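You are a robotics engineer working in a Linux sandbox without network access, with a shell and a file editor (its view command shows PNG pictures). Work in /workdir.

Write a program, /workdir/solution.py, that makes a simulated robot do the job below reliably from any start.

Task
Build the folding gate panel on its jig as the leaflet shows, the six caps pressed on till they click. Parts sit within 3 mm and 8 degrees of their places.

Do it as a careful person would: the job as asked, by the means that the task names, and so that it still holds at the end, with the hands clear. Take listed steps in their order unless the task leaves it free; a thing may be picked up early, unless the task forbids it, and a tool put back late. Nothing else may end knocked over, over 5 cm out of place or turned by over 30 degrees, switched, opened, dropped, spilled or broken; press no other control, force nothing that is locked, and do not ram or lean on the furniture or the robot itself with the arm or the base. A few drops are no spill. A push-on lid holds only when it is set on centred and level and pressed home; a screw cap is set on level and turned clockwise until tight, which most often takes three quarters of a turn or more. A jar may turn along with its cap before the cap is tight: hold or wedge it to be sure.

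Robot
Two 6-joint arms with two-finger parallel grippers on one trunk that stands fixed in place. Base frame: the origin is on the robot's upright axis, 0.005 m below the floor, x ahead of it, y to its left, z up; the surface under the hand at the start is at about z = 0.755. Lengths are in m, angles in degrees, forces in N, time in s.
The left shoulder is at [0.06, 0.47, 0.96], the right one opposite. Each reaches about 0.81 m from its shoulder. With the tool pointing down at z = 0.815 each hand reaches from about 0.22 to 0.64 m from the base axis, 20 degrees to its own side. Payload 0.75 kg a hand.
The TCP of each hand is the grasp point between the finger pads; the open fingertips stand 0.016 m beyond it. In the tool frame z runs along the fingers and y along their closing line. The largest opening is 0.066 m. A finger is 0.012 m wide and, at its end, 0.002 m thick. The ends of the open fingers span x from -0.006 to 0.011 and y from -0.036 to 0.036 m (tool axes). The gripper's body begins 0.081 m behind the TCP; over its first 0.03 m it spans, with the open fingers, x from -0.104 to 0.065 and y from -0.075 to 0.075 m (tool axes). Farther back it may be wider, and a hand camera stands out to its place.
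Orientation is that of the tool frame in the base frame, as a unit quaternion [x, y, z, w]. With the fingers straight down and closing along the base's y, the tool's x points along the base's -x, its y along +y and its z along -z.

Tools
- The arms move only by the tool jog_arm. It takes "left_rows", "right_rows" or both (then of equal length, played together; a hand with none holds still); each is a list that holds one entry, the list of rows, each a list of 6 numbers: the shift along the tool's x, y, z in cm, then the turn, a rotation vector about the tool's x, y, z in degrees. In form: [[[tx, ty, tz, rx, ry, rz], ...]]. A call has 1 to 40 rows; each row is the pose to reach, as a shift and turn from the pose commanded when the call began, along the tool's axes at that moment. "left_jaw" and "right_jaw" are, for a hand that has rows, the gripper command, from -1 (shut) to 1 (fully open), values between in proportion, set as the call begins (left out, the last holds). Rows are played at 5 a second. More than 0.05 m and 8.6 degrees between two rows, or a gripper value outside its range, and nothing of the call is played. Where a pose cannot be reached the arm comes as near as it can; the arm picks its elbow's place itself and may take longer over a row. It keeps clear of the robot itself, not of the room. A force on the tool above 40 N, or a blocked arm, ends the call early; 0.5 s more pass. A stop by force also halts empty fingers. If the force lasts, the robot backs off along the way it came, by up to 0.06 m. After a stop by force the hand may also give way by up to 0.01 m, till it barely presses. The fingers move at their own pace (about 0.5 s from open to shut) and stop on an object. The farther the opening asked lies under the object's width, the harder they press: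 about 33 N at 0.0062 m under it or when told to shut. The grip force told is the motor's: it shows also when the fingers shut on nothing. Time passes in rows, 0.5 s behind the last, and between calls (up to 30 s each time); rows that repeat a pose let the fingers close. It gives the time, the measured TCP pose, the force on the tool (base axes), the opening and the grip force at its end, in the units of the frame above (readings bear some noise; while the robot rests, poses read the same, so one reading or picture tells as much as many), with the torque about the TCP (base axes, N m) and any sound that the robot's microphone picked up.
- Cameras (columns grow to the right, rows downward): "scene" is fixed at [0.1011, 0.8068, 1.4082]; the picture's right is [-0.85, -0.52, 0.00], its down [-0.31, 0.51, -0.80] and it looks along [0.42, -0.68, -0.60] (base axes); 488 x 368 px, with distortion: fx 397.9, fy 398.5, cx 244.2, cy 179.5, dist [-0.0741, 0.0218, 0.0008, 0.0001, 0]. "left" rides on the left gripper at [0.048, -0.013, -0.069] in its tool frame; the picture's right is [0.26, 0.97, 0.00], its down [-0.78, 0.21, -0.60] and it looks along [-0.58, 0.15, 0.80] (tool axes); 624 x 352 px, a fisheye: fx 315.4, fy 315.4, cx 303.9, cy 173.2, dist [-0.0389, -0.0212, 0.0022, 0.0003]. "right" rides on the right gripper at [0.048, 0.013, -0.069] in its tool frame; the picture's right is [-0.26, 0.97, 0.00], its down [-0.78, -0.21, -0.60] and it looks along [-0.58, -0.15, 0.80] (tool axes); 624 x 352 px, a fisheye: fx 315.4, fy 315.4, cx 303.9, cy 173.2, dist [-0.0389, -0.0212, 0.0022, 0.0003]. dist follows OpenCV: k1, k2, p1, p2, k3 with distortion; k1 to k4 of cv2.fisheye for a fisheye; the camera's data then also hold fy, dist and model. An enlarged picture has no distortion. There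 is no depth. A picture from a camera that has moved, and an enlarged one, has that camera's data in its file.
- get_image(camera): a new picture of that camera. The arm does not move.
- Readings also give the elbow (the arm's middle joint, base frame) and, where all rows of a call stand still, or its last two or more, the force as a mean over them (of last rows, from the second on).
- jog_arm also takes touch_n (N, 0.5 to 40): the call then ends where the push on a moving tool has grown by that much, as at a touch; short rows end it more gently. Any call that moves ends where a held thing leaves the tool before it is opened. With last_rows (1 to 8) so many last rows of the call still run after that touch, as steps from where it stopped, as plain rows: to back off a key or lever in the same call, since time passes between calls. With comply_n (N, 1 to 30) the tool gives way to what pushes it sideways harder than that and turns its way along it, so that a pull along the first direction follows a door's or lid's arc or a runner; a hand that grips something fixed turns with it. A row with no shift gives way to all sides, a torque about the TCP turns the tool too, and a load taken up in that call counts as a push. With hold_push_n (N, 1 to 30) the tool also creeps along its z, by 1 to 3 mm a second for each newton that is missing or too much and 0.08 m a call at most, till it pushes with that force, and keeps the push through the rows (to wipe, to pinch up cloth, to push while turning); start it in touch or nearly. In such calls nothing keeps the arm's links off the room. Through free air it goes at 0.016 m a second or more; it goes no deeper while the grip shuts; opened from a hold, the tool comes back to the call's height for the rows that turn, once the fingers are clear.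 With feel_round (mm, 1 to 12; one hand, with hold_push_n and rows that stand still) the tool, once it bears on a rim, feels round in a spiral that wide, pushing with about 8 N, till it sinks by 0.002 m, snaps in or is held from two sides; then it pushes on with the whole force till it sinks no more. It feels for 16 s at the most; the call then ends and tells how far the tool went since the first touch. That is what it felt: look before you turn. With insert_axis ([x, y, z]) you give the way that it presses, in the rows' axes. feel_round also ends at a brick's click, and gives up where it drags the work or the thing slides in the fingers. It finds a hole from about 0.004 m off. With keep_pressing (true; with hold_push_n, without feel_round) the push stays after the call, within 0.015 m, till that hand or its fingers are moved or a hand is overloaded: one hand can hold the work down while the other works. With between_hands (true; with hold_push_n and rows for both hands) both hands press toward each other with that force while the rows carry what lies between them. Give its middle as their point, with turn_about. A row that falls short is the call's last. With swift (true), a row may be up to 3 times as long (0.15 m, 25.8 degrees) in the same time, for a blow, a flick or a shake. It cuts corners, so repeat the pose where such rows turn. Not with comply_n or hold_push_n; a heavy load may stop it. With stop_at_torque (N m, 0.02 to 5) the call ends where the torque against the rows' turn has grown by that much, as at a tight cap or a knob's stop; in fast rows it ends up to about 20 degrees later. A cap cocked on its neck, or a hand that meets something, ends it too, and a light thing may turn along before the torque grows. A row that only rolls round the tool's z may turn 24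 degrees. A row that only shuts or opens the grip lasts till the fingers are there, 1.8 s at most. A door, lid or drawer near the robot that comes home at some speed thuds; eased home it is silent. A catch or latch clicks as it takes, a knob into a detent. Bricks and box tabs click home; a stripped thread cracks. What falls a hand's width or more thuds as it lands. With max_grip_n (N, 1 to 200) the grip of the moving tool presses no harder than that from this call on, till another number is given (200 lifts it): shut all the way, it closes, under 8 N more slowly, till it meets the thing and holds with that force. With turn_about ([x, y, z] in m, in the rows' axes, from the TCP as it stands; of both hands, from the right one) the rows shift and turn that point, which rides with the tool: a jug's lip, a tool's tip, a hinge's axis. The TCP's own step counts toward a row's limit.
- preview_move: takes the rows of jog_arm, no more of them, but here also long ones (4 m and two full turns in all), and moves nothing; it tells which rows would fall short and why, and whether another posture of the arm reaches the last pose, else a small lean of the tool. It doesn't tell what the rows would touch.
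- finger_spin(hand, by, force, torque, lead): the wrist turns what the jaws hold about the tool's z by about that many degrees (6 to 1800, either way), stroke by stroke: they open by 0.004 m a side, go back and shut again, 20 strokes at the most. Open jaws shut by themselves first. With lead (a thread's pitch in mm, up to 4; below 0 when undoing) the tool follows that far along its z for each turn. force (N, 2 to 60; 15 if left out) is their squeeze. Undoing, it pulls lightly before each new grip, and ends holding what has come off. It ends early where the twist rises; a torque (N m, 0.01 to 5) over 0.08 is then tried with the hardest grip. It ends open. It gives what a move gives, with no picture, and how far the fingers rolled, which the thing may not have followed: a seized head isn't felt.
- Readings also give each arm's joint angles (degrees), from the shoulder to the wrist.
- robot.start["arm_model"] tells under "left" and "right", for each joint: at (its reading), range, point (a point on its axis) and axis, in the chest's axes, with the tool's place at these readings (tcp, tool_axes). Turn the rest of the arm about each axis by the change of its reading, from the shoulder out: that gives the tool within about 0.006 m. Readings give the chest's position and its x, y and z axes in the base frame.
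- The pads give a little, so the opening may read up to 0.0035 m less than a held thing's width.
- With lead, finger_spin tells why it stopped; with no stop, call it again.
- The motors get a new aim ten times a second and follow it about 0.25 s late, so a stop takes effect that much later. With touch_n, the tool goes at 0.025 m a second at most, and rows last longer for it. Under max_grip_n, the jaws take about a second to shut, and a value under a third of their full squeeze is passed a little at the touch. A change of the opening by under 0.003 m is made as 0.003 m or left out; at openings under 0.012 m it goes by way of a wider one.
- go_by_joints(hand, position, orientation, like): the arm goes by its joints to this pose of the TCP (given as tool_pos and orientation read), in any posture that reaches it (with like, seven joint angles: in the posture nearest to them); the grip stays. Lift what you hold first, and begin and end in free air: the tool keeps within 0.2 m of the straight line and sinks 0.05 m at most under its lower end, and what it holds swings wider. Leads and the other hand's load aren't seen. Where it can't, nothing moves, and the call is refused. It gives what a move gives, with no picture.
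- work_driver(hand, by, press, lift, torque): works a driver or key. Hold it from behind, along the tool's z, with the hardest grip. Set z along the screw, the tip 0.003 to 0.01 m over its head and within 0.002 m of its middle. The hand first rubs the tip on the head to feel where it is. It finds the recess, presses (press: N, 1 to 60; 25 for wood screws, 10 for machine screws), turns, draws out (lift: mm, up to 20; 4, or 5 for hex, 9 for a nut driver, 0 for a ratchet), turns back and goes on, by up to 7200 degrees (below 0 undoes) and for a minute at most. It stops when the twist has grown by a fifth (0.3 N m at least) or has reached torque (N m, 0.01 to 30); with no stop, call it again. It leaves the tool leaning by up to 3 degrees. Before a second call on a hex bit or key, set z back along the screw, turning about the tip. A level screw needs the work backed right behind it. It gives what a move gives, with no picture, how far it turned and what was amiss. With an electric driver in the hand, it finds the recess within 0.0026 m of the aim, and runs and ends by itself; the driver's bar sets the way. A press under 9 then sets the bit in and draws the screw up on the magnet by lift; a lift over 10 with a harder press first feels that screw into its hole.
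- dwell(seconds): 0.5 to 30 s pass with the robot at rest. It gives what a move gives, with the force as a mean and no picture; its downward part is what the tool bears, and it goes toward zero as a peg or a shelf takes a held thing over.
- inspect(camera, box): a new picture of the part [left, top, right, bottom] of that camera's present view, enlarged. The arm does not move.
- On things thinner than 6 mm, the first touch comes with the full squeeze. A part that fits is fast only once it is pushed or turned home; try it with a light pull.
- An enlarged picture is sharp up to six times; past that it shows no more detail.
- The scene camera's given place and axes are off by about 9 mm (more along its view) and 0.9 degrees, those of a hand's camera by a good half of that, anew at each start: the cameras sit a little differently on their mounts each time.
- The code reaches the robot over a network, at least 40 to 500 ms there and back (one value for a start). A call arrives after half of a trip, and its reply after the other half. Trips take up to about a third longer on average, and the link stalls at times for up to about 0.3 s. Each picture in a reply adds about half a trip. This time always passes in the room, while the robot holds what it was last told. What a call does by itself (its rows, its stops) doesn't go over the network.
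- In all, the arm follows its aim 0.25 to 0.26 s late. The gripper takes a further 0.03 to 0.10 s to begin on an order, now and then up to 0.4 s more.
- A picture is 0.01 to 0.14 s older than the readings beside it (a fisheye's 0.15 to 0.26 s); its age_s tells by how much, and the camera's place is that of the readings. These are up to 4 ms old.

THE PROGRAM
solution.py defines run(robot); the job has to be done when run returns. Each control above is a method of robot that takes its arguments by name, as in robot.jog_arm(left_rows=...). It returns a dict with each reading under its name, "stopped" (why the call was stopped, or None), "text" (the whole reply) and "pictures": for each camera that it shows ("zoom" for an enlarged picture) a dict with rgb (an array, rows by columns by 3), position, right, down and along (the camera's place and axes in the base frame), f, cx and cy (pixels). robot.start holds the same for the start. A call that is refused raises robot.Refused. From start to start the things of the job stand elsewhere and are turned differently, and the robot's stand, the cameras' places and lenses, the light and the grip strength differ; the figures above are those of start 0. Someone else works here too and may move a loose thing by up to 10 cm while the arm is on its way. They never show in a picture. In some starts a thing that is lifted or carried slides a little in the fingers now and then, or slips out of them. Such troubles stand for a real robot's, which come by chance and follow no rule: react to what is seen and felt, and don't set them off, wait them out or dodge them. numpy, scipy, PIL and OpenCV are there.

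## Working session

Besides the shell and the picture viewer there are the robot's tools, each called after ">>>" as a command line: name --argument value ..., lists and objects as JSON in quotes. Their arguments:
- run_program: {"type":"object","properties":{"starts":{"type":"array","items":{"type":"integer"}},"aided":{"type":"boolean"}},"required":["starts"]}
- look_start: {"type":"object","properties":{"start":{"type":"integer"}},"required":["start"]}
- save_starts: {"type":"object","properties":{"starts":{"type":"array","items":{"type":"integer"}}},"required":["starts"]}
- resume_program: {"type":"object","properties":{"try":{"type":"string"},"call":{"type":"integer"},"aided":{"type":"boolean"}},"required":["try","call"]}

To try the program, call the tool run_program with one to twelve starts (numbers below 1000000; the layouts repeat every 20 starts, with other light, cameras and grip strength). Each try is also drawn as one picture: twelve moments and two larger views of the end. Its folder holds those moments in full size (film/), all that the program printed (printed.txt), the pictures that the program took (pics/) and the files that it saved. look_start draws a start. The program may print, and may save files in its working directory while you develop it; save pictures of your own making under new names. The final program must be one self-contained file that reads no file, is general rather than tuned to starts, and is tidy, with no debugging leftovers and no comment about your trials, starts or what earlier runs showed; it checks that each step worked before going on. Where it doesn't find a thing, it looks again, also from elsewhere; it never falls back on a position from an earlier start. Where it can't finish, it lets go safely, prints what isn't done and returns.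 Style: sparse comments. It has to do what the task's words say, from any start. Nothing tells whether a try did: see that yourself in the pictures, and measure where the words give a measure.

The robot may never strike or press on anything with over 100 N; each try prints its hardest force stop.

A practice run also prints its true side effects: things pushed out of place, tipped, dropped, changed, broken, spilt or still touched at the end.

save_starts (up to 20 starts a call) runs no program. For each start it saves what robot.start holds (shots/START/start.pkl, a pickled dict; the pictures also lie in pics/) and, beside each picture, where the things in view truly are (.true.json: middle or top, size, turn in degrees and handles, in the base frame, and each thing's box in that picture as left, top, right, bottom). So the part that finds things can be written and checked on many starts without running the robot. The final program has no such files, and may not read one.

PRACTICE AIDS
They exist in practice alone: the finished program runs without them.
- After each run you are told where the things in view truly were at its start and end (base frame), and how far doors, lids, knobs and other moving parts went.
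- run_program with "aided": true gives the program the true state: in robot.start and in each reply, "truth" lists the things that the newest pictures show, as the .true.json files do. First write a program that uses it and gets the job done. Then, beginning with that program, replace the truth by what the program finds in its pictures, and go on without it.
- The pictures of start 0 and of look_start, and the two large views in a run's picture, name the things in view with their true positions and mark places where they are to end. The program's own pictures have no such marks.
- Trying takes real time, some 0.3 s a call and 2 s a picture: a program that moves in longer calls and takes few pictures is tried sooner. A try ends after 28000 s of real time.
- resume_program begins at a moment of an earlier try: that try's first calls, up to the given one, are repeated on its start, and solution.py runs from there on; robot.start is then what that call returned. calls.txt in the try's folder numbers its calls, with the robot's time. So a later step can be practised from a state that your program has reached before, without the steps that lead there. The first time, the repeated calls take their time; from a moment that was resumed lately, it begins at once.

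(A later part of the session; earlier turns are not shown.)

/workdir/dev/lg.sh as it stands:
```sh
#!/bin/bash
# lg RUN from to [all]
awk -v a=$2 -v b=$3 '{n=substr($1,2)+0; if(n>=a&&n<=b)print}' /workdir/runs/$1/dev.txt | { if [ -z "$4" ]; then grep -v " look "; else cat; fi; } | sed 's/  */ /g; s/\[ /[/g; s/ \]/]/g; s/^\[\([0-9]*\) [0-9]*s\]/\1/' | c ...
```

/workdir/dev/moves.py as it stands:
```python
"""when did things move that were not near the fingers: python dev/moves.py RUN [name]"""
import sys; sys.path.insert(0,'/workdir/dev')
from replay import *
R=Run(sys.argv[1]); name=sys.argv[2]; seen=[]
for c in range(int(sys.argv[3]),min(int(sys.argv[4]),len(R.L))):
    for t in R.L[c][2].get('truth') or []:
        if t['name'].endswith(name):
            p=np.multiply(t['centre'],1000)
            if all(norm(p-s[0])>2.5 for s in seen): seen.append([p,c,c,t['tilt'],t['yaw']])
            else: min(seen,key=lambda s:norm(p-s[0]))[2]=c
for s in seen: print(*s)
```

>>> run_program --starts '[30015,30004,30017,40001,40005,40006,40007,40008,40009,40014,40016,40019]' --aided true

```text
start 30015: the program ran to its end; ended at 1297 s after 855 calls; force stops 0; side effects: none; picture: runs/046_start30015/film.png
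truly, at the start (base frame, m): gate jig middle [0.416, -0.041, 0.759], turned 14.0 degrees; gate post middle [0.473, 0.284, 0.775], turned -77.0 degrees; gate post middle [0.462, 0.331, 0.775], turned -77.0 degrees; gate post middle [0.451, 0.378, 0.775], turned -77.0 degrees; riveted slat middle [0.427, -0.274, 0.775], turned -89.0 degrees; plain slat middle [0.426, -0.233, 0.772], turned -89.0 degrees; riveted slat middle [0.428, -0.356, 0.775], turned -89.0 degrees; plain slat middle [0.428, -0.315, 0.772], turned -89.0 degrees; brass spacer middle [0.399, 0.205, 0.771], turned -77.0 degrees; brass spacer middle [0.574, 0.246, 0.771], turned -77.0 degrees; press cap middle [0.289, -0.284, 0.756], turned 64.0 degrees; press cap middle [0.365, -0.39, 0.767], turned 4.0 degrees; press cap middle [0.4, -0.431, 0.767], turned 123.0 degrees; press cap middle [0.451, -0.412, 0.767], turned 1.0 degrees; press cap middle [0.364, -0.427, 0.767], turned 7.0 degrees; press cap middle [0.535, -0.41, 0.767], turned 1.0 degrees
truly, at the end (base frame, m): gate jig middle [0.416, -0.04, 0.759], turned 14.0 degrees; gate post middle [0.295, -0.072, 0.778], turned 14.0 degrees; gate post middle [0.416, -0.041, 0.778], turned 14.0 degrees; gate post middle [0.537, -0.009, 0.778], turned 14.0 degrees; riveted slat middle [0.427, -0.274, 0.775], turned -89.0 degrees; plain slat middle [0.426, -0.233, 0.772], turned -89.0 degrees; riveted slat middle [0.428, -0.356, 0.775], turned -89.0 degrees; plain slat middle [0.428, -0.315, 0.772], turned -89.0 degrees; brass spacer middle [0.364, -0.088, 0.765], turned 70.0 degrees; brass spacer middle [0.454, -0.066, 0.765], turned 109.0 degrees; press cap middle [0.289, -0.284, 0.756], turned 64.0 degrees; press cap middle [0.365, -0.39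, 0.767], turned 4.0 degrees; press cap middle [0.4, -0.431, 0.767], turned 123.0 degrees; press cap middle [0.451, -0.412, 0.767], turned 1.0 degrees; press cap middle [0.364, -0.427, 0.767], turned 7.0 degrees; press cap middle [0.535, -0.41, 0.767], turned 1.0 degrees
Trying again: the post does not lie as it should.
Trying again: the spacer is not to be made out in the fingers.
Giving up: a spacer could not be fitted.
Not fitted: 2 x riveted slat, 2 x plain slat, 3 x spacer, 6 x cap
real 1602 s cpu 120 s

start 30004: the program ran to its end; ended at 1162 s after 722 calls; force stops 0; side effects: none; picture: runs/046_start30004/film.png
truly, at the start (base frame, m): gate jig middle [0.412, -0.111, 0.762], turned -179.0 degrees; gate post middle [0.5, 0.191, 0.778], turned -117.0 degrees; gate post middle [0.521, 0.234, 0.778], turned -117.0 degrees; gate post middle [0.543, 0.276, 0.778], turned -117.0 degrees; riveted slat middle [0.391, -0.344, 0.778], turned -99.0 degrees; plain slat middle [0.397, -0.304, 0.775], turned -99.0 degrees; riveted slat middle [0.378, -0.425, 0.778], turned -99.0 degrees; plain slat middle [0.384, -0.385, 0.775], turned -99.0 degrees; brass spacer middle [0.392, 0.177, 0.774], turned -117.0 degrees; brass spacer middle [0.446, 0.151, 0.774], turned -117.0 degrees; brass spacer middle [0.5, 0.124, 0.774], turned -117.0 degrees; brass spacer middle [0.553, 0.097, 0.774], turned -117.0 degrees; press cap middle [0.27, -0.474, 0.77], turned 45.0 degrees; press cap middle [0.307, -0.471, 0.77], turned -9.0 degrees; press cap middle [0.343, -0.494, 0.77], turned -53.0 degrees; press cap middle [0.39, -0.484, 0.77], turned -9.0 degrees
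truly, at the end (base frame, m): gate jig middle [0.412, -0.111, 0.762], turned -179.0 degrees; gate post middle [0.412, -0.111, 0.781], turned -179.0 degrees; gate post middle [0.536, -0.11, 0.781], turned 1.0 degrees; gate post middle [0.286, -0.113, 0.781], turned -179.0 degrees; riveted slat middle [0.474, -0.11, 0.785], turned 145.0 degrees; plain slat middle [0.474, -0.11, 0.786], turned -143.0 degrees; riveted slat middle [0.349, -0.112, 0.785], turned -36.0 degrees; plain slat middle [0.35, -0.112, 0.786], turned -143.0 degrees; brass spacer middle [0.537, -0.194, 0.782], turned -115.0 degrees; brass spacer middle [0.285, -0.028, 0.782], turned -145.0 degrees; brass spacer middle [0.288, -0.198, 0.786], turned -119.0 degrees; brass spacer middle [0.535, -0.024, 0.786], turned -147.0 degrees; press cap middle [0.413, -0.196, 0.795], turned 37.0 degrees; press cap middle [0.411, -0.026, 0.795], turned -26.0 degrees; press cap middle [0.537, -0.195, 0.795], turned -83.0 degrees; press cap middle [0.287, -0.198, 0.795], turned 40.0 degrees
The panel is built and all six caps have clicked.
real 1870 s cpu 82 s

start 30017: the program ran to its end; ended at 1737 s after 960 calls; force stops 0; side effects: none; picture: runs/046_start30017/film.png
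truly, at the start (base frame, m): gate jig middle [0.476, -0.079, 0.755], turned -93.0 degrees; gate post middle [0.483, 0.208, 0.771], turned -81.0 degrees; gate post middle [0.476, 0.255, 0.771], turned -81.0 degrees; gate post middle [0.469, 0.303, 0.771], turned -81.0 degrees; riveted slat middle [0.444, -0.327, 0.771], turned -93.0 degrees; plain slat middle [0.446, -0.286, 0.768], turned -93.0 degrees; riveted slat middle [0.44, -0.409, 0.771], turned -93.0 degrees; plain slat middle [0.442, -0.368, 0.768], turned -93.0 degrees; brass spacer middle [0.403, 0.135, 0.767], turned -81.0 degrees; brass spacer middle [0.463, 0.144, 0.767], turned -81.0 degrees; brass spacer middle [0.522, 0.153, 0.767], turned -81.0 degrees; brass spacer middle [0.581, 0.162, 0.767], turned -81.0 degrees; press cap middle [0.359, -0.437, 0.763], turned -16.0 degrees; press cap middle [0.387, -0.479, 0.763], turned 98.0 degrees; press cap middle [0.507, -0.489, 0.763], turned -162.0 degrees; press cap middle [0.304, -0.456, 0.752], turned 86.0 degrees
truly, at the end (base frame, m): gate jig middle [0.476, -0.08, 0.755], turned -93.0 degrees; gate post middle [0.47, -0.204, 0.774], turned 87.0 degrees; gate post middle [0.481, 0.045, 0.774], turned 87.0 degrees; gate post middle [0.475, -0.08, 0.774], turned -93.0 degrees; riveted slat middle [0.472, -0.142, 0.778], turned 51.0 degrees; plain slat middle [0.473, -0.142, 0.779], turned 124.0 degrees; riveted slat middle [0.479, -0.017, 0.778], turned -129.0 degrees; plain slat middle [0.478, -0.017, 0.779], turned 124.0 degrees; brass spacer middle [0.385, -0.2, 0.775], turned -62.0 degrees; brass spacer middle [0.555, -0.208, 0.779], turned -122.0 degrees; brass spacer middle [0.566, 0.041, 0.775], turned -62.0 degrees; brass spacer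 middle [0.396, 0.049, 0.779], turned -107.0 degrees; press cap middle [0.56, -0.084, 0.788], turned -46.0 degrees; press cap middle [0.39, -0.076, 0.788], turned 128.0 degrees; press cap middle [0.555, -0.208, 0.788], turned -162.0 degrees; press cap middle [0.385, -0.2, 0.788], turned 42.0 degrees
Trying again: the cap lies another way round.
The panel is built and all six caps have clicked.
real 2565 s cpu 147 s

start 40001: the program ran to its end; ended at 1413 s after 716 calls; force stops 0; side effects: none; picture: runs/046_start40001/film.png
truly, at the start (base frame, m): gate jig middle [0.45, -0.649, 0.758], turned -146.0 degrees; gate post middle [0.732, -0.482, 0.774], turned -133.0 degrees; gate post middle [0.764, -0.447, 0.774], turned -133.0 degrees; gate post middle [0.797, -0.412, 0.774], turned -133.0 degrees; riveted slat middle [0.292, -0.852, 0.774], turned -137.0 degrees; plain slat middle [0.322, -0.825, 0.771], turned -137.0 degrees; riveted slat middle [0.232, -0.908, 0.774], turned -137.0 degrees; plain slat middle [0.262, -0.88, 0.771], turned -137.0 degrees; brass spacer middle [0.625, -0.465, 0.77], turned -133.0 degrees; brass spacer middle [0.669, -0.506, 0.77], turned -133.0 degrees; brass spacer middle [0.713, -0.547, 0.77], turned -133.0 degrees; brass spacer middle [0.757, -0.587, 0.77], turned -133.0 degrees; press cap middle [0.137, -0.809, 0.755], turned -103.0 degrees; press cap middle [0.109, -0.827, 0.755], turned -49.0 degrees; press cap middle [0.195, -0.918, 0.766], turned -177.0 degrees; press cap middle [0.205, -0.961, 0.766], turned -47.0 degrees
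truly, at the end (base frame, m): gate jig middle [0.45, -0.649, 0.758], turned -146.0 degrees; gate post middle [0.555, -0.58, 0.777], turned -146.0 degrees; gate post middle [0.45, -0.649, 0.777], turned -146.0 degrees; gate post middle [0.346, -0.718, 0.777], turned -146.0 degrees; riveted slat middle [0.398, -0.684, 0.781], turned -2.0 degrees; plain slat middle [0.399, -0.684, 0.782], turned -110.0 degrees; riveted slat middle [0.503, -0.615, 0.781], turned -3.0 degrees; plain slat middle [0.502, -0.614, 0.782], turned 70.0 degrees; brass spacer middle [0.299, -0.648, 0.778], turned 148.0 degrees; brass spacer middle [0.393, -0.789, 0.782], turned 178.0 degrees; press cap middle [0.299, -0.647, 0.791], turned -114.0 degrees; press cap middle [0.602, -0.651, 0.791], turned 62.0 degrees; press cap middle [0.393, -0.789, 0.791], turned -167.0 degrees; press cap middle [0.508, -0.509, 0.791], turned -68.0 degrees; press cap middle [0.497, -0.72, 0.791], turned 23.0 degrees; press cap middle [0.403, -0.578, 0.791], turned 23.0 degrees
Trying again: the cap is not where it should be.
The panel is built and all six caps have clicked.
real 2069 s cpu 86 s

start 40005: the program ran to its end; ended at 1210 s after 722 calls; force stops 0; side effects: none; picture: runs/046_start40005/film.png
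truly, at the start (base frame, m): gate jig middle [0.388, -0.052, 0.756], turned -20.0 degrees; gate post middle [0.39, 0.246, 0.772], turned -87.0 degrees; gate post middle [0.387, 0.294, 0.772], turned -87.0 degrees; gate post middle [0.385, 0.342, 0.772], turned -87.0 degrees; riveted slat middle [0.399, -0.301, 0.771], turned -88.0 degrees; plain slat middle [0.397, -0.26, 0.768], turned -88.0 degrees; riveted slat middle [0.402, -0.383, 0.771], turned -88.0 degrees; plain slat middle [0.401, -0.342, 0.768], turned -88.0 degrees; brass spacer middle [0.304, 0.181, 0.767], turned -87.0 degrees; brass spacer middle [0.364, 0.185, 0.767], turned -87.0 degrees; brass spacer middle [0.424, 0.188, 0.767], turned -87.0 degrees; brass spacer middle [0.484, 0.192, 0.767], turned -87.0 degrees; press cap middle [0.31, -0.455, 0.763], turned 63.0 degrees; press cap middle [0.342, -0.441, 0.763], turned 2.0 degrees; press cap middle [0.265, -0.435, 0.752], turned 138.0 degrees; press cap middle [0.425, -0.438, 0.763], turned 2.0 degrees
truly, at the end (base frame, m): gate jig middle [0.388, -0.052, 0.756], turned -20.0 degrees; gate post middle [0.271, -0.009, 0.775], turned -20.0 degrees; gate post middle [0.505, -0.094, 0.775], turned -20.0 degrees; gate post middle [0.389, -0.052, 0.775], turned -20.0 degrees; riveted slat middle [0.447, -0.073, 0.778], turned 124.0 degrees; plain slat middle [0.33, -0.031, 0.779], turned -164.0 degrees; riveted slat middle [0.33, -0.031, 0.778], turned 124.0 degrees; plain slat middle [0.447, -0.073, 0.779], turned -164.0 degrees; brass spacer middle [0.476, -0.174, 0.775], turned -97.0 degrees; brass spacer middle [0.534, -0.015, 0.779], turned -47.0 degrees; press cap middle [0.417, 0.028, 0.788], turned 23.0 degrees; press cap middle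 [0.242, -0.089, 0.788], turned 43.0 degrees; press cap middle [0.36, -0.132, 0.788], turned 118.0 degrees; press cap middle [0.534, -0.014, 0.788], turned -28.0 degrees; press cap middle [0.3, 0.071, 0.788], turned 161.0 degrees; press cap middle [0.477, -0.174, 0.788], turned 23.0 degrees
Trying again: the post is not where it should be.
The panel is built and all six caps have clicked.
real 1956 s cpu 84 s

start 40006: the program ran to its end; ended at 1435 s after 792 calls; force stops 0; side effects: none; picture: runs/046_start40006/film.png
truly, at the start (base frame, m): gate jig middle [0.424, 0.042, 0.76], turned -80.0 degrees; gate post middle [0.387, 0.376, 0.776], turned -105.0 degrees; gate post middle [0.399, 0.422, 0.776], turned -105.0 degrees; gate post middle [0.411, 0.468, 0.776], turned -105.0 degrees; riveted slat middle [0.448, -0.192, 0.776], turned -83.0 degrees; plain slat middle [0.443, -0.152, 0.773], turned -83.0 degrees; riveted slat middle [0.459, -0.274, 0.776], turned -83.0 degrees; plain slat middle [0.454, -0.233, 0.773], turned -83.0 degrees; brass spacer middle [0.284, 0.341, 0.772], turned -105.0 degrees; brass spacer middle [0.342, 0.325, 0.772], turned -105.0 degrees; brass spacer middle [0.4, 0.31, 0.772], turned -105.0 degrees; brass spacer middle [0.458, 0.295, 0.772], turned -105.0 degrees; press cap middle [0.361, -0.342, 0.768], turned 7.0 degrees; press cap middle [0.403, -0.337, 0.768], turned 7.0 degrees; press cap middle [0.445, -0.332, 0.768], turned 7.0 degrees; press cap middle [0.486, -0.327, 0.768], turned 7.0 degrees
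truly, at the end (base frame, m): gate jig middle [0.424, 0.042, 0.76], turned -80.0 degrees; gate post middle [0.403, 0.165, 0.779], turned -80.0 degrees; gate post middle [0.424, 0.042, 0.779], turned -80.0 degrees; gate post middle [0.445, -0.082, 0.779], turned -80.0 degrees; riveted slat middle [0.435, -0.02, 0.783], turned 64.0 degrees; plain slat middle [0.413, 0.104, 0.784], turned -44.0 degrees; riveted slat middle [0.413, 0.104, 0.783], turned -117.0 degrees; plain slat middle [0.434, -0.019, 0.784], turned 136.0 degrees; brass spacer middle [0.486, 0.18, 0.78], turned -64.0 degrees; brass spacer middle [0.529, -0.067, 0.784], turned 165.0 degrees; brass spacer middle [0.361, -0.096, 0.78], turned 142.0 degrees; press cap middle [0.486, 0.179, 0.793], turned 57.0 degrees; press cap middle [0.361, -0.096, 0.793], turned 48.0 degrees; press cap middle [0.507, 0.057, 0.793], turned -23.0 degrees; press cap middle [0.319, 0.151, 0.793], turned -4.0 degrees; press cap middle [0.34, 0.027, 0.793], turned 114.0 degrees
Trying again: the fingers do not get round the post.
Trying again: the post is not where it should be.
The panel is built and all six caps have clicked.
real 2225 s cpu 167 s

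start 40007: the program ran to its end; ended at 1643 s after 865 calls; force stops 0; side effects: none; picture: runs/046_start40007/film.png
truly, at the start (base frame, m): gate jig middle [0.482, 0.013, 0.756], turned -79.0 degrees; gate post middle [0.395, 0.307, 0.772], turned -73.0 degrees; gate post middle [0.381, 0.353, 0.772], turned -73.0 degrees; gate post middle [0.367, 0.399, 0.772], turned -73.0 degrees; riveted slat middle [0.509, -0.235, 0.771], turned -79.0 degrees; plain slat middle [0.501, -0.195, 0.768], turned -79.0 degrees; riveted slat middle [0.524, -0.316, 0.771], turned -79.0 degrees; plain slat middle [0.517, -0.276, 0.768], turned -79.0 degrees; brass spacer middle [0.326, 0.223, 0.767], turned -73.0 degrees; brass spacer middle [0.384, 0.241, 0.767], turned -73.0 degrees; brass spacer middle [0.441, 0.258, 0.767], turned -73.0 degrees; brass spacer middle [0.499, 0.276, 0.767], turned -73.0 degrees; press cap middle [0.432, -0.391, 0.763], turned 11.0 degrees; press cap middle [0.382, -0.298, 0.752], turned 130.0 degrees; press cap middle [0.476, -0.368, 0.763], turned -126.0 degrees; press cap middle [0.552, -0.379, 0.763], turned 31.0 degrees
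truly, at the end (base frame, m): gate jig middle [0.482, 0.013, 0.756], turned -79.0 degrees; gate post middle [0.459, 0.135, 0.775], turned 101.0 degrees; gate post middle [0.505, -0.109, 0.775], turned -79.0 degrees; gate post middle [0.482, 0.013, 0.775], turned 101.0 degrees; riveted slat middle [0.471, 0.074, 0.778], turned 65.0 degrees; plain slat middle [0.47, 0.074, 0.779], turned -43.0 degrees; riveted slat middle [0.494, -0.048, 0.778], turned 65.0 degrees; plain slat middle [0.494, -0.048, 0.779], turned -43.0 degrees; brass spacer middle [0.589, -0.093, 0.779], turned -77.0 degrees; brass spacer middle [0.422, -0.125, 0.775], turned 178.0 degrees; brass spacer middle [0.542, 0.151, 0.775], turned -64.0 degrees; press cap middle [0.399, -0.003, 0.788], turned 31.0 degrees; press cap middle [0.542, 0.151, 0.788], turned 74.0 degrees; press cap middle [0.375, 0.119, 0.788], turned -146.0 degrees; press cap middle [0.589, -0.094, 0.788], turned 8.0 degrees; press cap middle [0.422, -0.125, 0.788], turned 31.0 degrees
Trying again: the cap is not where it should be.
The panel is built and all six caps have clicked.
real 2505 s cpu 132 s

start 40008: the program ran to its end; ended at 1776 s after 1000 calls; force stops 0; side effects: none; picture: runs/046_start40008/film.png
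truly, at the start (base frame, m): gate jig middle [0.512, 0.008, 0.751], turned -87.0 degrees; gate post middle [0.44, 0.324, 0.767], turned -89.0 degrees; gate post middle [0.439, 0.372, 0.767], turned -89.0 degrees; gate post middle [0.438, 0.42, 0.767], turned -89.0 degrees; riveted slat middle [0.505, -0.241, 0.767], turned -87.0 degrees; plain slat middle [0.502, -0.201, 0.764], turned -87.0 degrees; riveted slat middle [0.509, -0.323, 0.767], turned -87.0 degrees; plain slat middle [0.507, -0.282, 0.764], turned -87.0 degrees; brass spacer middle [0.351, 0.262, 0.763], turned -89.0 degrees; brass spacer middle [0.411, 0.263, 0.763], turned -89.0 degrees; brass spacer middle [0.471, 0.264, 0.763], turned -89.0 degrees; brass spacer middle [0.531, 0.265, 0.763], turned -89.0 degrees; press cap middle [0.414, -0.359, 0.759], turned -164.0 degrees; press cap middle [0.449, -0.383, 0.759], turned 3.0 degrees; press cap middle [0.375, -0.396, 0.748], turned -88.0 degrees; press cap middle [0.526, -0.366, 0.759], turned -125.0 degrees
truly, at the end (base frame, m): gate jig middle [0.512, 0.008, 0.751], turned -87.0 degrees; gate post middle [0.506, 0.132, 0.77], turned 93.0 degrees; gate post middle [0.511, 0.008, 0.77], turned 93.0 degrees; gate post middle [0.518, -0.117, 0.77], turned -87.0 degrees; riveted slat middle [0.514, -0.054, 0.774], turned 56.0 degrees; plain slat middle [0.509, 0.07, 0.775], turned -51.0 degrees; riveted slat middle [0.508, 0.07, 0.774], turned 57.0 degrees; plain slat middle [0.514, -0.055, 0.775], turned -51.0 degrees; brass spacer middle [0.603, -0.112, 0.775], turned 161.0 degrees; brass spacer middle [0.591, 0.136, 0.771], turned -146.0 degrees; brass spacer middle [0.421, 0.129, 0.775], turned -98.0 degrees; brass spacer middle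 [0.432, -0.122, 0.771], turned -79.0 degrees; press cap middle [0.591, 0.137, 0.784], turned -129.0 degrees; press cap middle [0.596, 0.012, 0.784], turned 102.0 degrees; press cap middle [0.602, -0.113, 0.784], turned -111.0 degrees; press cap middle [0.421, 0.128, 0.784], turned -153.0 degrees
Trying again: the spacer is not where it should be.
Trying again: the cap is not where it should be.
Trying again: the cap lies another way round.
The panel is built and all six caps have clicked.
real 2630 s cpu 153 s

start 40009: the program ran to its end; ended at 1653 s after 921 calls; force stops 0; side effects: none; picture: runs/046_start40009/film.png
truly, at the start (base frame, m): gate jig middle [0.448, -0.036, 0.767], turned -91.0 degrees; gate post middle [0.399, 0.268, 0.783], turned -103.0 degrees; gate post middle [0.409, 0.315, 0.783], turned -103.0 degrees; gate post middle [0.419, 0.362, 0.783], turned -103.0 degrees; riveted slat middle [0.423, -0.285, 0.782], turned -91.0 degrees; plain slat middle [0.424, -0.244, 0.779], turned -91.0 degrees; riveted slat middle [0.421, -0.367, 0.782], turned -91.0 degrees; plain slat middle [0.422, -0.326, 0.779], turned -91.0 degrees; brass spacer middle [0.298, 0.229, 0.778], turned -103.0 degrees; brass spacer middle [0.356, 0.216, 0.778], turned -103.0 degrees; brass spacer middle [0.415, 0.203, 0.778], turned -103.0 degrees; brass spacer middle [0.473, 0.19, 0.778], turned -103.0 degrees; press cap middle [0.315, -0.421, 0.774], turned -1.0 degrees; press cap middle [0.287, -0.275, 0.763], turned -99.0 degrees; press cap middle [0.399, -0.422, 0.774], turned -1.0 degrees; press cap middle [0.441, -0.423, 0.774], turned -1.0 degrees
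truly, at the end (base frame, m): gate jig middle [0.45, -0.038, 0.767], turned -91.0 degrees; gate post middle [0.448, -0.163, 0.786], turned -91.0 degrees; gate post middle [0.452, 0.086, 0.786], turned 89.0 degrees; gate post middle [0.45, -0.038, 0.786], turned 89.0 degrees; riveted slat middle [0.449, -0.1, 0.789], turned 52.0 degrees; plain slat middle [0.449, -0.1, 0.79], turned 125.0 degrees; riveted slat middle [0.451, 0.025, 0.789], turned -127.0 degrees; plain slat middle [0.451, 0.025, 0.79], turned 125.0 degrees; brass spacer middle [0.533, -0.165, 0.79], turned -29.0 degrees; brass spacer middle [0.367, 0.088, 0.79], turned -143.0 degrees; brass spacer middle [0.363, -0.16, 0.786], turned -66.0 degrees; press cap middle [0.533, -0.165, 0.8], turned -41.0 degrees; press cap middle [0.363, -0.161, 0.8], turned -119.0 degrees; press cap middle [0.535, -0.039, 0.8], turned -117.0 degrees; press cap middle [0.537, 0.085, 0.8], turned 129.0 degrees; press cap middle [0.365, -0.036, 0.8], turned 27.0 degrees
Trying again: the cap is not where it should be.
The panel is built and all six caps have clicked.
real 2678 s cpu 123 s

start 40014: the program ran to its end; ended at 1699 s after 975 calls; force stops 0; side effects: none; picture: runs/046_start40014/film.png
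truly, at the start (base frame, m): gate jig middle [0.474, -0.094, 0.768], turned -93.0 degrees; gate post middle [0.452, 0.203, 0.784], turned -79.0 degrees; gate post middle [0.443, 0.25, 0.784], turned -79.0 degrees; gate post middle [0.433, 0.297, 0.784], turned -79.0 degrees; riveted slat middle [0.428, -0.349, 0.784], turned -87.0 degrees; plain slat middle [0.426, -0.308, 0.781], turned -87.0 degrees; riveted slat middle [0.432, -0.431, 0.784], turned -87.0 degrees; plain slat middle [0.43, -0.39, 0.781], turned -87.0 degrees; brass spacer middle [0.375, 0.126, 0.78], turned -79.0 degrees; brass spacer middle [0.434, 0.138, 0.78], turned -79.0 degrees; brass spacer middle [0.493, 0.15, 0.78], turned -79.0 degrees; brass spacer middle [0.552, 0.161, 0.78], turned -79.0 degrees; press cap middle [0.33, -0.492, 0.776], turned 3.0 degrees; press cap middle [0.365, -0.484, 0.776], turned 62.0 degrees; press cap middle [0.414, -0.488, 0.776], turned 3.0 degrees; press cap middle [0.456, -0.486, 0.776], turned 3.0 degrees
truly, at the end (base frame, m): gate jig middle [0.474, -0.094, 0.768], turned -93.0 degrees; gate post middle [0.475, -0.093, 0.787], turned 87.0 degrees; gate post middle [0.481, 0.032, 0.787], turned 87.0 degrees; gate post middle [0.469, -0.218, 0.787], turned 87.0 degrees; riveted slat middle [0.478, -0.03, 0.791], turned -129.0 degrees; plain slat middle [0.472, -0.156, 0.792], turned -56.0 degrees; riveted slat middle [0.472, -0.155, 0.791], turned 51.0 degrees; plain slat middle [0.478, -0.03, 0.792], turned 123.0 degrees; brass spacer middle [0.384, -0.214, 0.788], turned -69.0 degrees; brass spacer middle [0.553, -0.223, 0.792], turned -174.0 degrees; brass spacer middle [0.396, 0.036, 0.792], turned -118.0 degrees; press cap middle [0.384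, -0.214, 0.801], turned -12.0 degrees; press cap middle [0.56, -0.098, 0.801], turned -28.0 degrees; press cap middle [0.566, 0.027, 0.801], turned -38.0 degrees; press cap middle [0.553, -0.223, 0.801], turned 3.0 degrees; gate slat board middle [0.43, -0.4, 0.768], turned -87.0 degrees
The panel is built and all six caps have clicked.
real 3150 s cpu 136 s

start 40016: the program ran to its end; ended at 1562 s after 870 calls; force stops 0; side effects: none; picture: runs/046_start40016/film.png
truly, at the start (base frame, m): gate jig middle [0.616, -0.686, 0.769], turned -126.0 degrees; gate post middle [0.77, -0.429, 0.785], turned -127.0 degrees; gate post middle [0.799, -0.39, 0.785], turned -127.0 degrees; gate post middle [0.828, -0.352, 0.785], turned -127.0 degrees; riveted slat middle [0.453, -0.875, 0.785], turned -126.0 degrees; plain slat middle [0.477, -0.842, 0.782], turned -126.0 degrees; riveted slat middle [0.405, -0.941, 0.785], turned -126.0 degrees; plain slat middle [0.429, -0.908, 0.782], turned -126.0 degrees; brass spacer middle [0.662, -0.422, 0.781], turned -127.0 degrees; brass spacer middle [0.71, -0.458, 0.781], turned -127.0 degrees; brass spacer middle [0.758, -0.495, 0.781], turned -127.0 degrees; brass spacer middle [0.805, -0.531, 0.781], turned -127.0 degrees; press cap middle [0.287, -0.925, 0.777], turned -36.0 degrees; press cap middle [0.334, -0.933, 0.777], turned 149.0 degrees; press cap middle [0.355, -0.974, 0.777], turned -36.0 degrees; press cap middle [0.399, -0.981, 0.777], turned 10.0 degrees
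truly, at the end (base frame, m): gate jig middle [0.616, -0.686, 0.769], turned -126.0 degrees; gate post middle [0.689, -0.585, 0.788], turned -126.0 degrees; gate post middle [0.615, -0.686, 0.788], turned 54.0 degrees; gate post middle [0.543, -0.787, 0.788], turned -126.0 degrees; riveted slat middle [0.579, -0.737, 0.792], turned -162.0 degrees; plain slat middle [0.579, -0.737, 0.793], turned -90.0 degrees; riveted slat middle [0.652, -0.635, 0.792], turned -163.0 degrees; plain slat middle [0.652, -0.635, 0.793], turned -90.0 degrees; brass spacer middle [0.474, -0.737, 0.789], turned -159.0 degrees; brass spacer middle [0.611, -0.837, 0.793], turned 164.0 degrees; brass spacer middle [0.62, -0.535, 0.793], turned -102.0 degrees; press cap middle [0.62, -0.535, 0.802], turned 64.0 degrees; press cap middle [0.611, -0.837, 0.802], turned -151.0 degrees; press cap middle [0.758, -0.635, 0.802], turned -16.0 degrees; press cap middle [0.547, -0.636, 0.802], turned 69.0 degrees; press cap middle [0.684, -0.736, 0.802], turned 105.0 degrees
Trying again: the fingers do not get round the post.
Trying again: the post is not where it should be.
The panel is built and all six caps have clicked.
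real 2317 s cpu 108 s

start 40019: the program ran to its end; ended at 4364 s after 1991 calls; force stops 0; side effects: none; picture: runs/046_start40019/film.png
truly, at the start (base frame, m): gate jig middle [0.553, 0.03, 0.768], turned -85.0 degrees; gate post middle [0.513, 0.312, 0.784], turned -74.0 degrees; gate post middle [0.5, 0.358, 0.784], turned -74.0 degrees; gate post middle [0.487, 0.404, 0.784], turned -74.0 degrees; riveted slat middle [0.554, -0.22, 0.783], turned -85.0 degrees; plain slat middle [0.55, -0.179, 0.78], turned -85.0 degrees; riveted slat middle [0.561, -0.302, 0.783], turned -85.0 degrees; plain slat middle [0.557, -0.261, 0.78], turned -85.0 degrees; brass spacer middle [0.443, 0.23, 0.779], turned -74.0 degrees; brass spacer middle [0.5, 0.246, 0.779], turned -74.0 degrees; brass spacer middle [0.558, 0.262, 0.779], turned -74.0 degrees; brass spacer middle [0.616, 0.278, 0.779], turned -74.0 degrees; press cap middle [0.618, -0.361, 0.775], turned -85.0 degrees; press cap middle [0.422, -0.315, 0.764], turned 24.0 degrees; press cap middle [0.545, -0.359, 0.775], turned 5.0 degrees; press cap middle [0.587, -0.356, 0.775], turned 5.0 degrees
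truly, at the end (base frame, m): gate jig middle [0.553, 0.03, 0.768], turned -85.0 degrees; gate post middle [0.552, 0.03, 0.787], turned -85.0 degrees; gate post middle [0.542, 0.154, 0.787], turned 95.0 degrees; gate post middle [0.563, -0.095, 0.787], turned -85.0 degrees; riveted slat middle [0.548, 0.092, 0.79], turned 59.0 degrees; plain slat middle [0.547, 0.092, 0.793], turned -49.0 degrees; riveted slat middle [0.557, -0.032, 0.79], turned 59.0 degrees; plain slat middle [0.558, -0.032, 0.791], turned -49.0 degrees; brass spacer middle [0.479, -0.102, 0.787], turned -48.0 degrees; brass spacer middle [0.627, 0.161, 0.791], turned -74.0 degrees; press cap middle [0.618, -0.361, 0.775], turned -85.0 degrees; press cap middle [0.422, -0.315, 0.764], turned 24.0 degrees; press cap middle [0.545, -0.359, 0.775], turned 5.0 degrees; press cap middle [0.587, -0.356, 0.775], turned 5.0 degrees; press cap middle [0.511, -0.364, 0.775], turned -18.0 degrees; press cap middle [0.67, -0.349, 0.775], turned 5.0 degrees
Trying again: the post slipped out.
Trying again: the riveted slat slipped out.
Trying again: the spacer does not lie as it should.
Trying again: no spare spacer is to be seen.
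Giving up: a spacer could not be fitted.
Not fitted: 1 x spacer, 6 x cap
real 3979 s cpu 374 s
```

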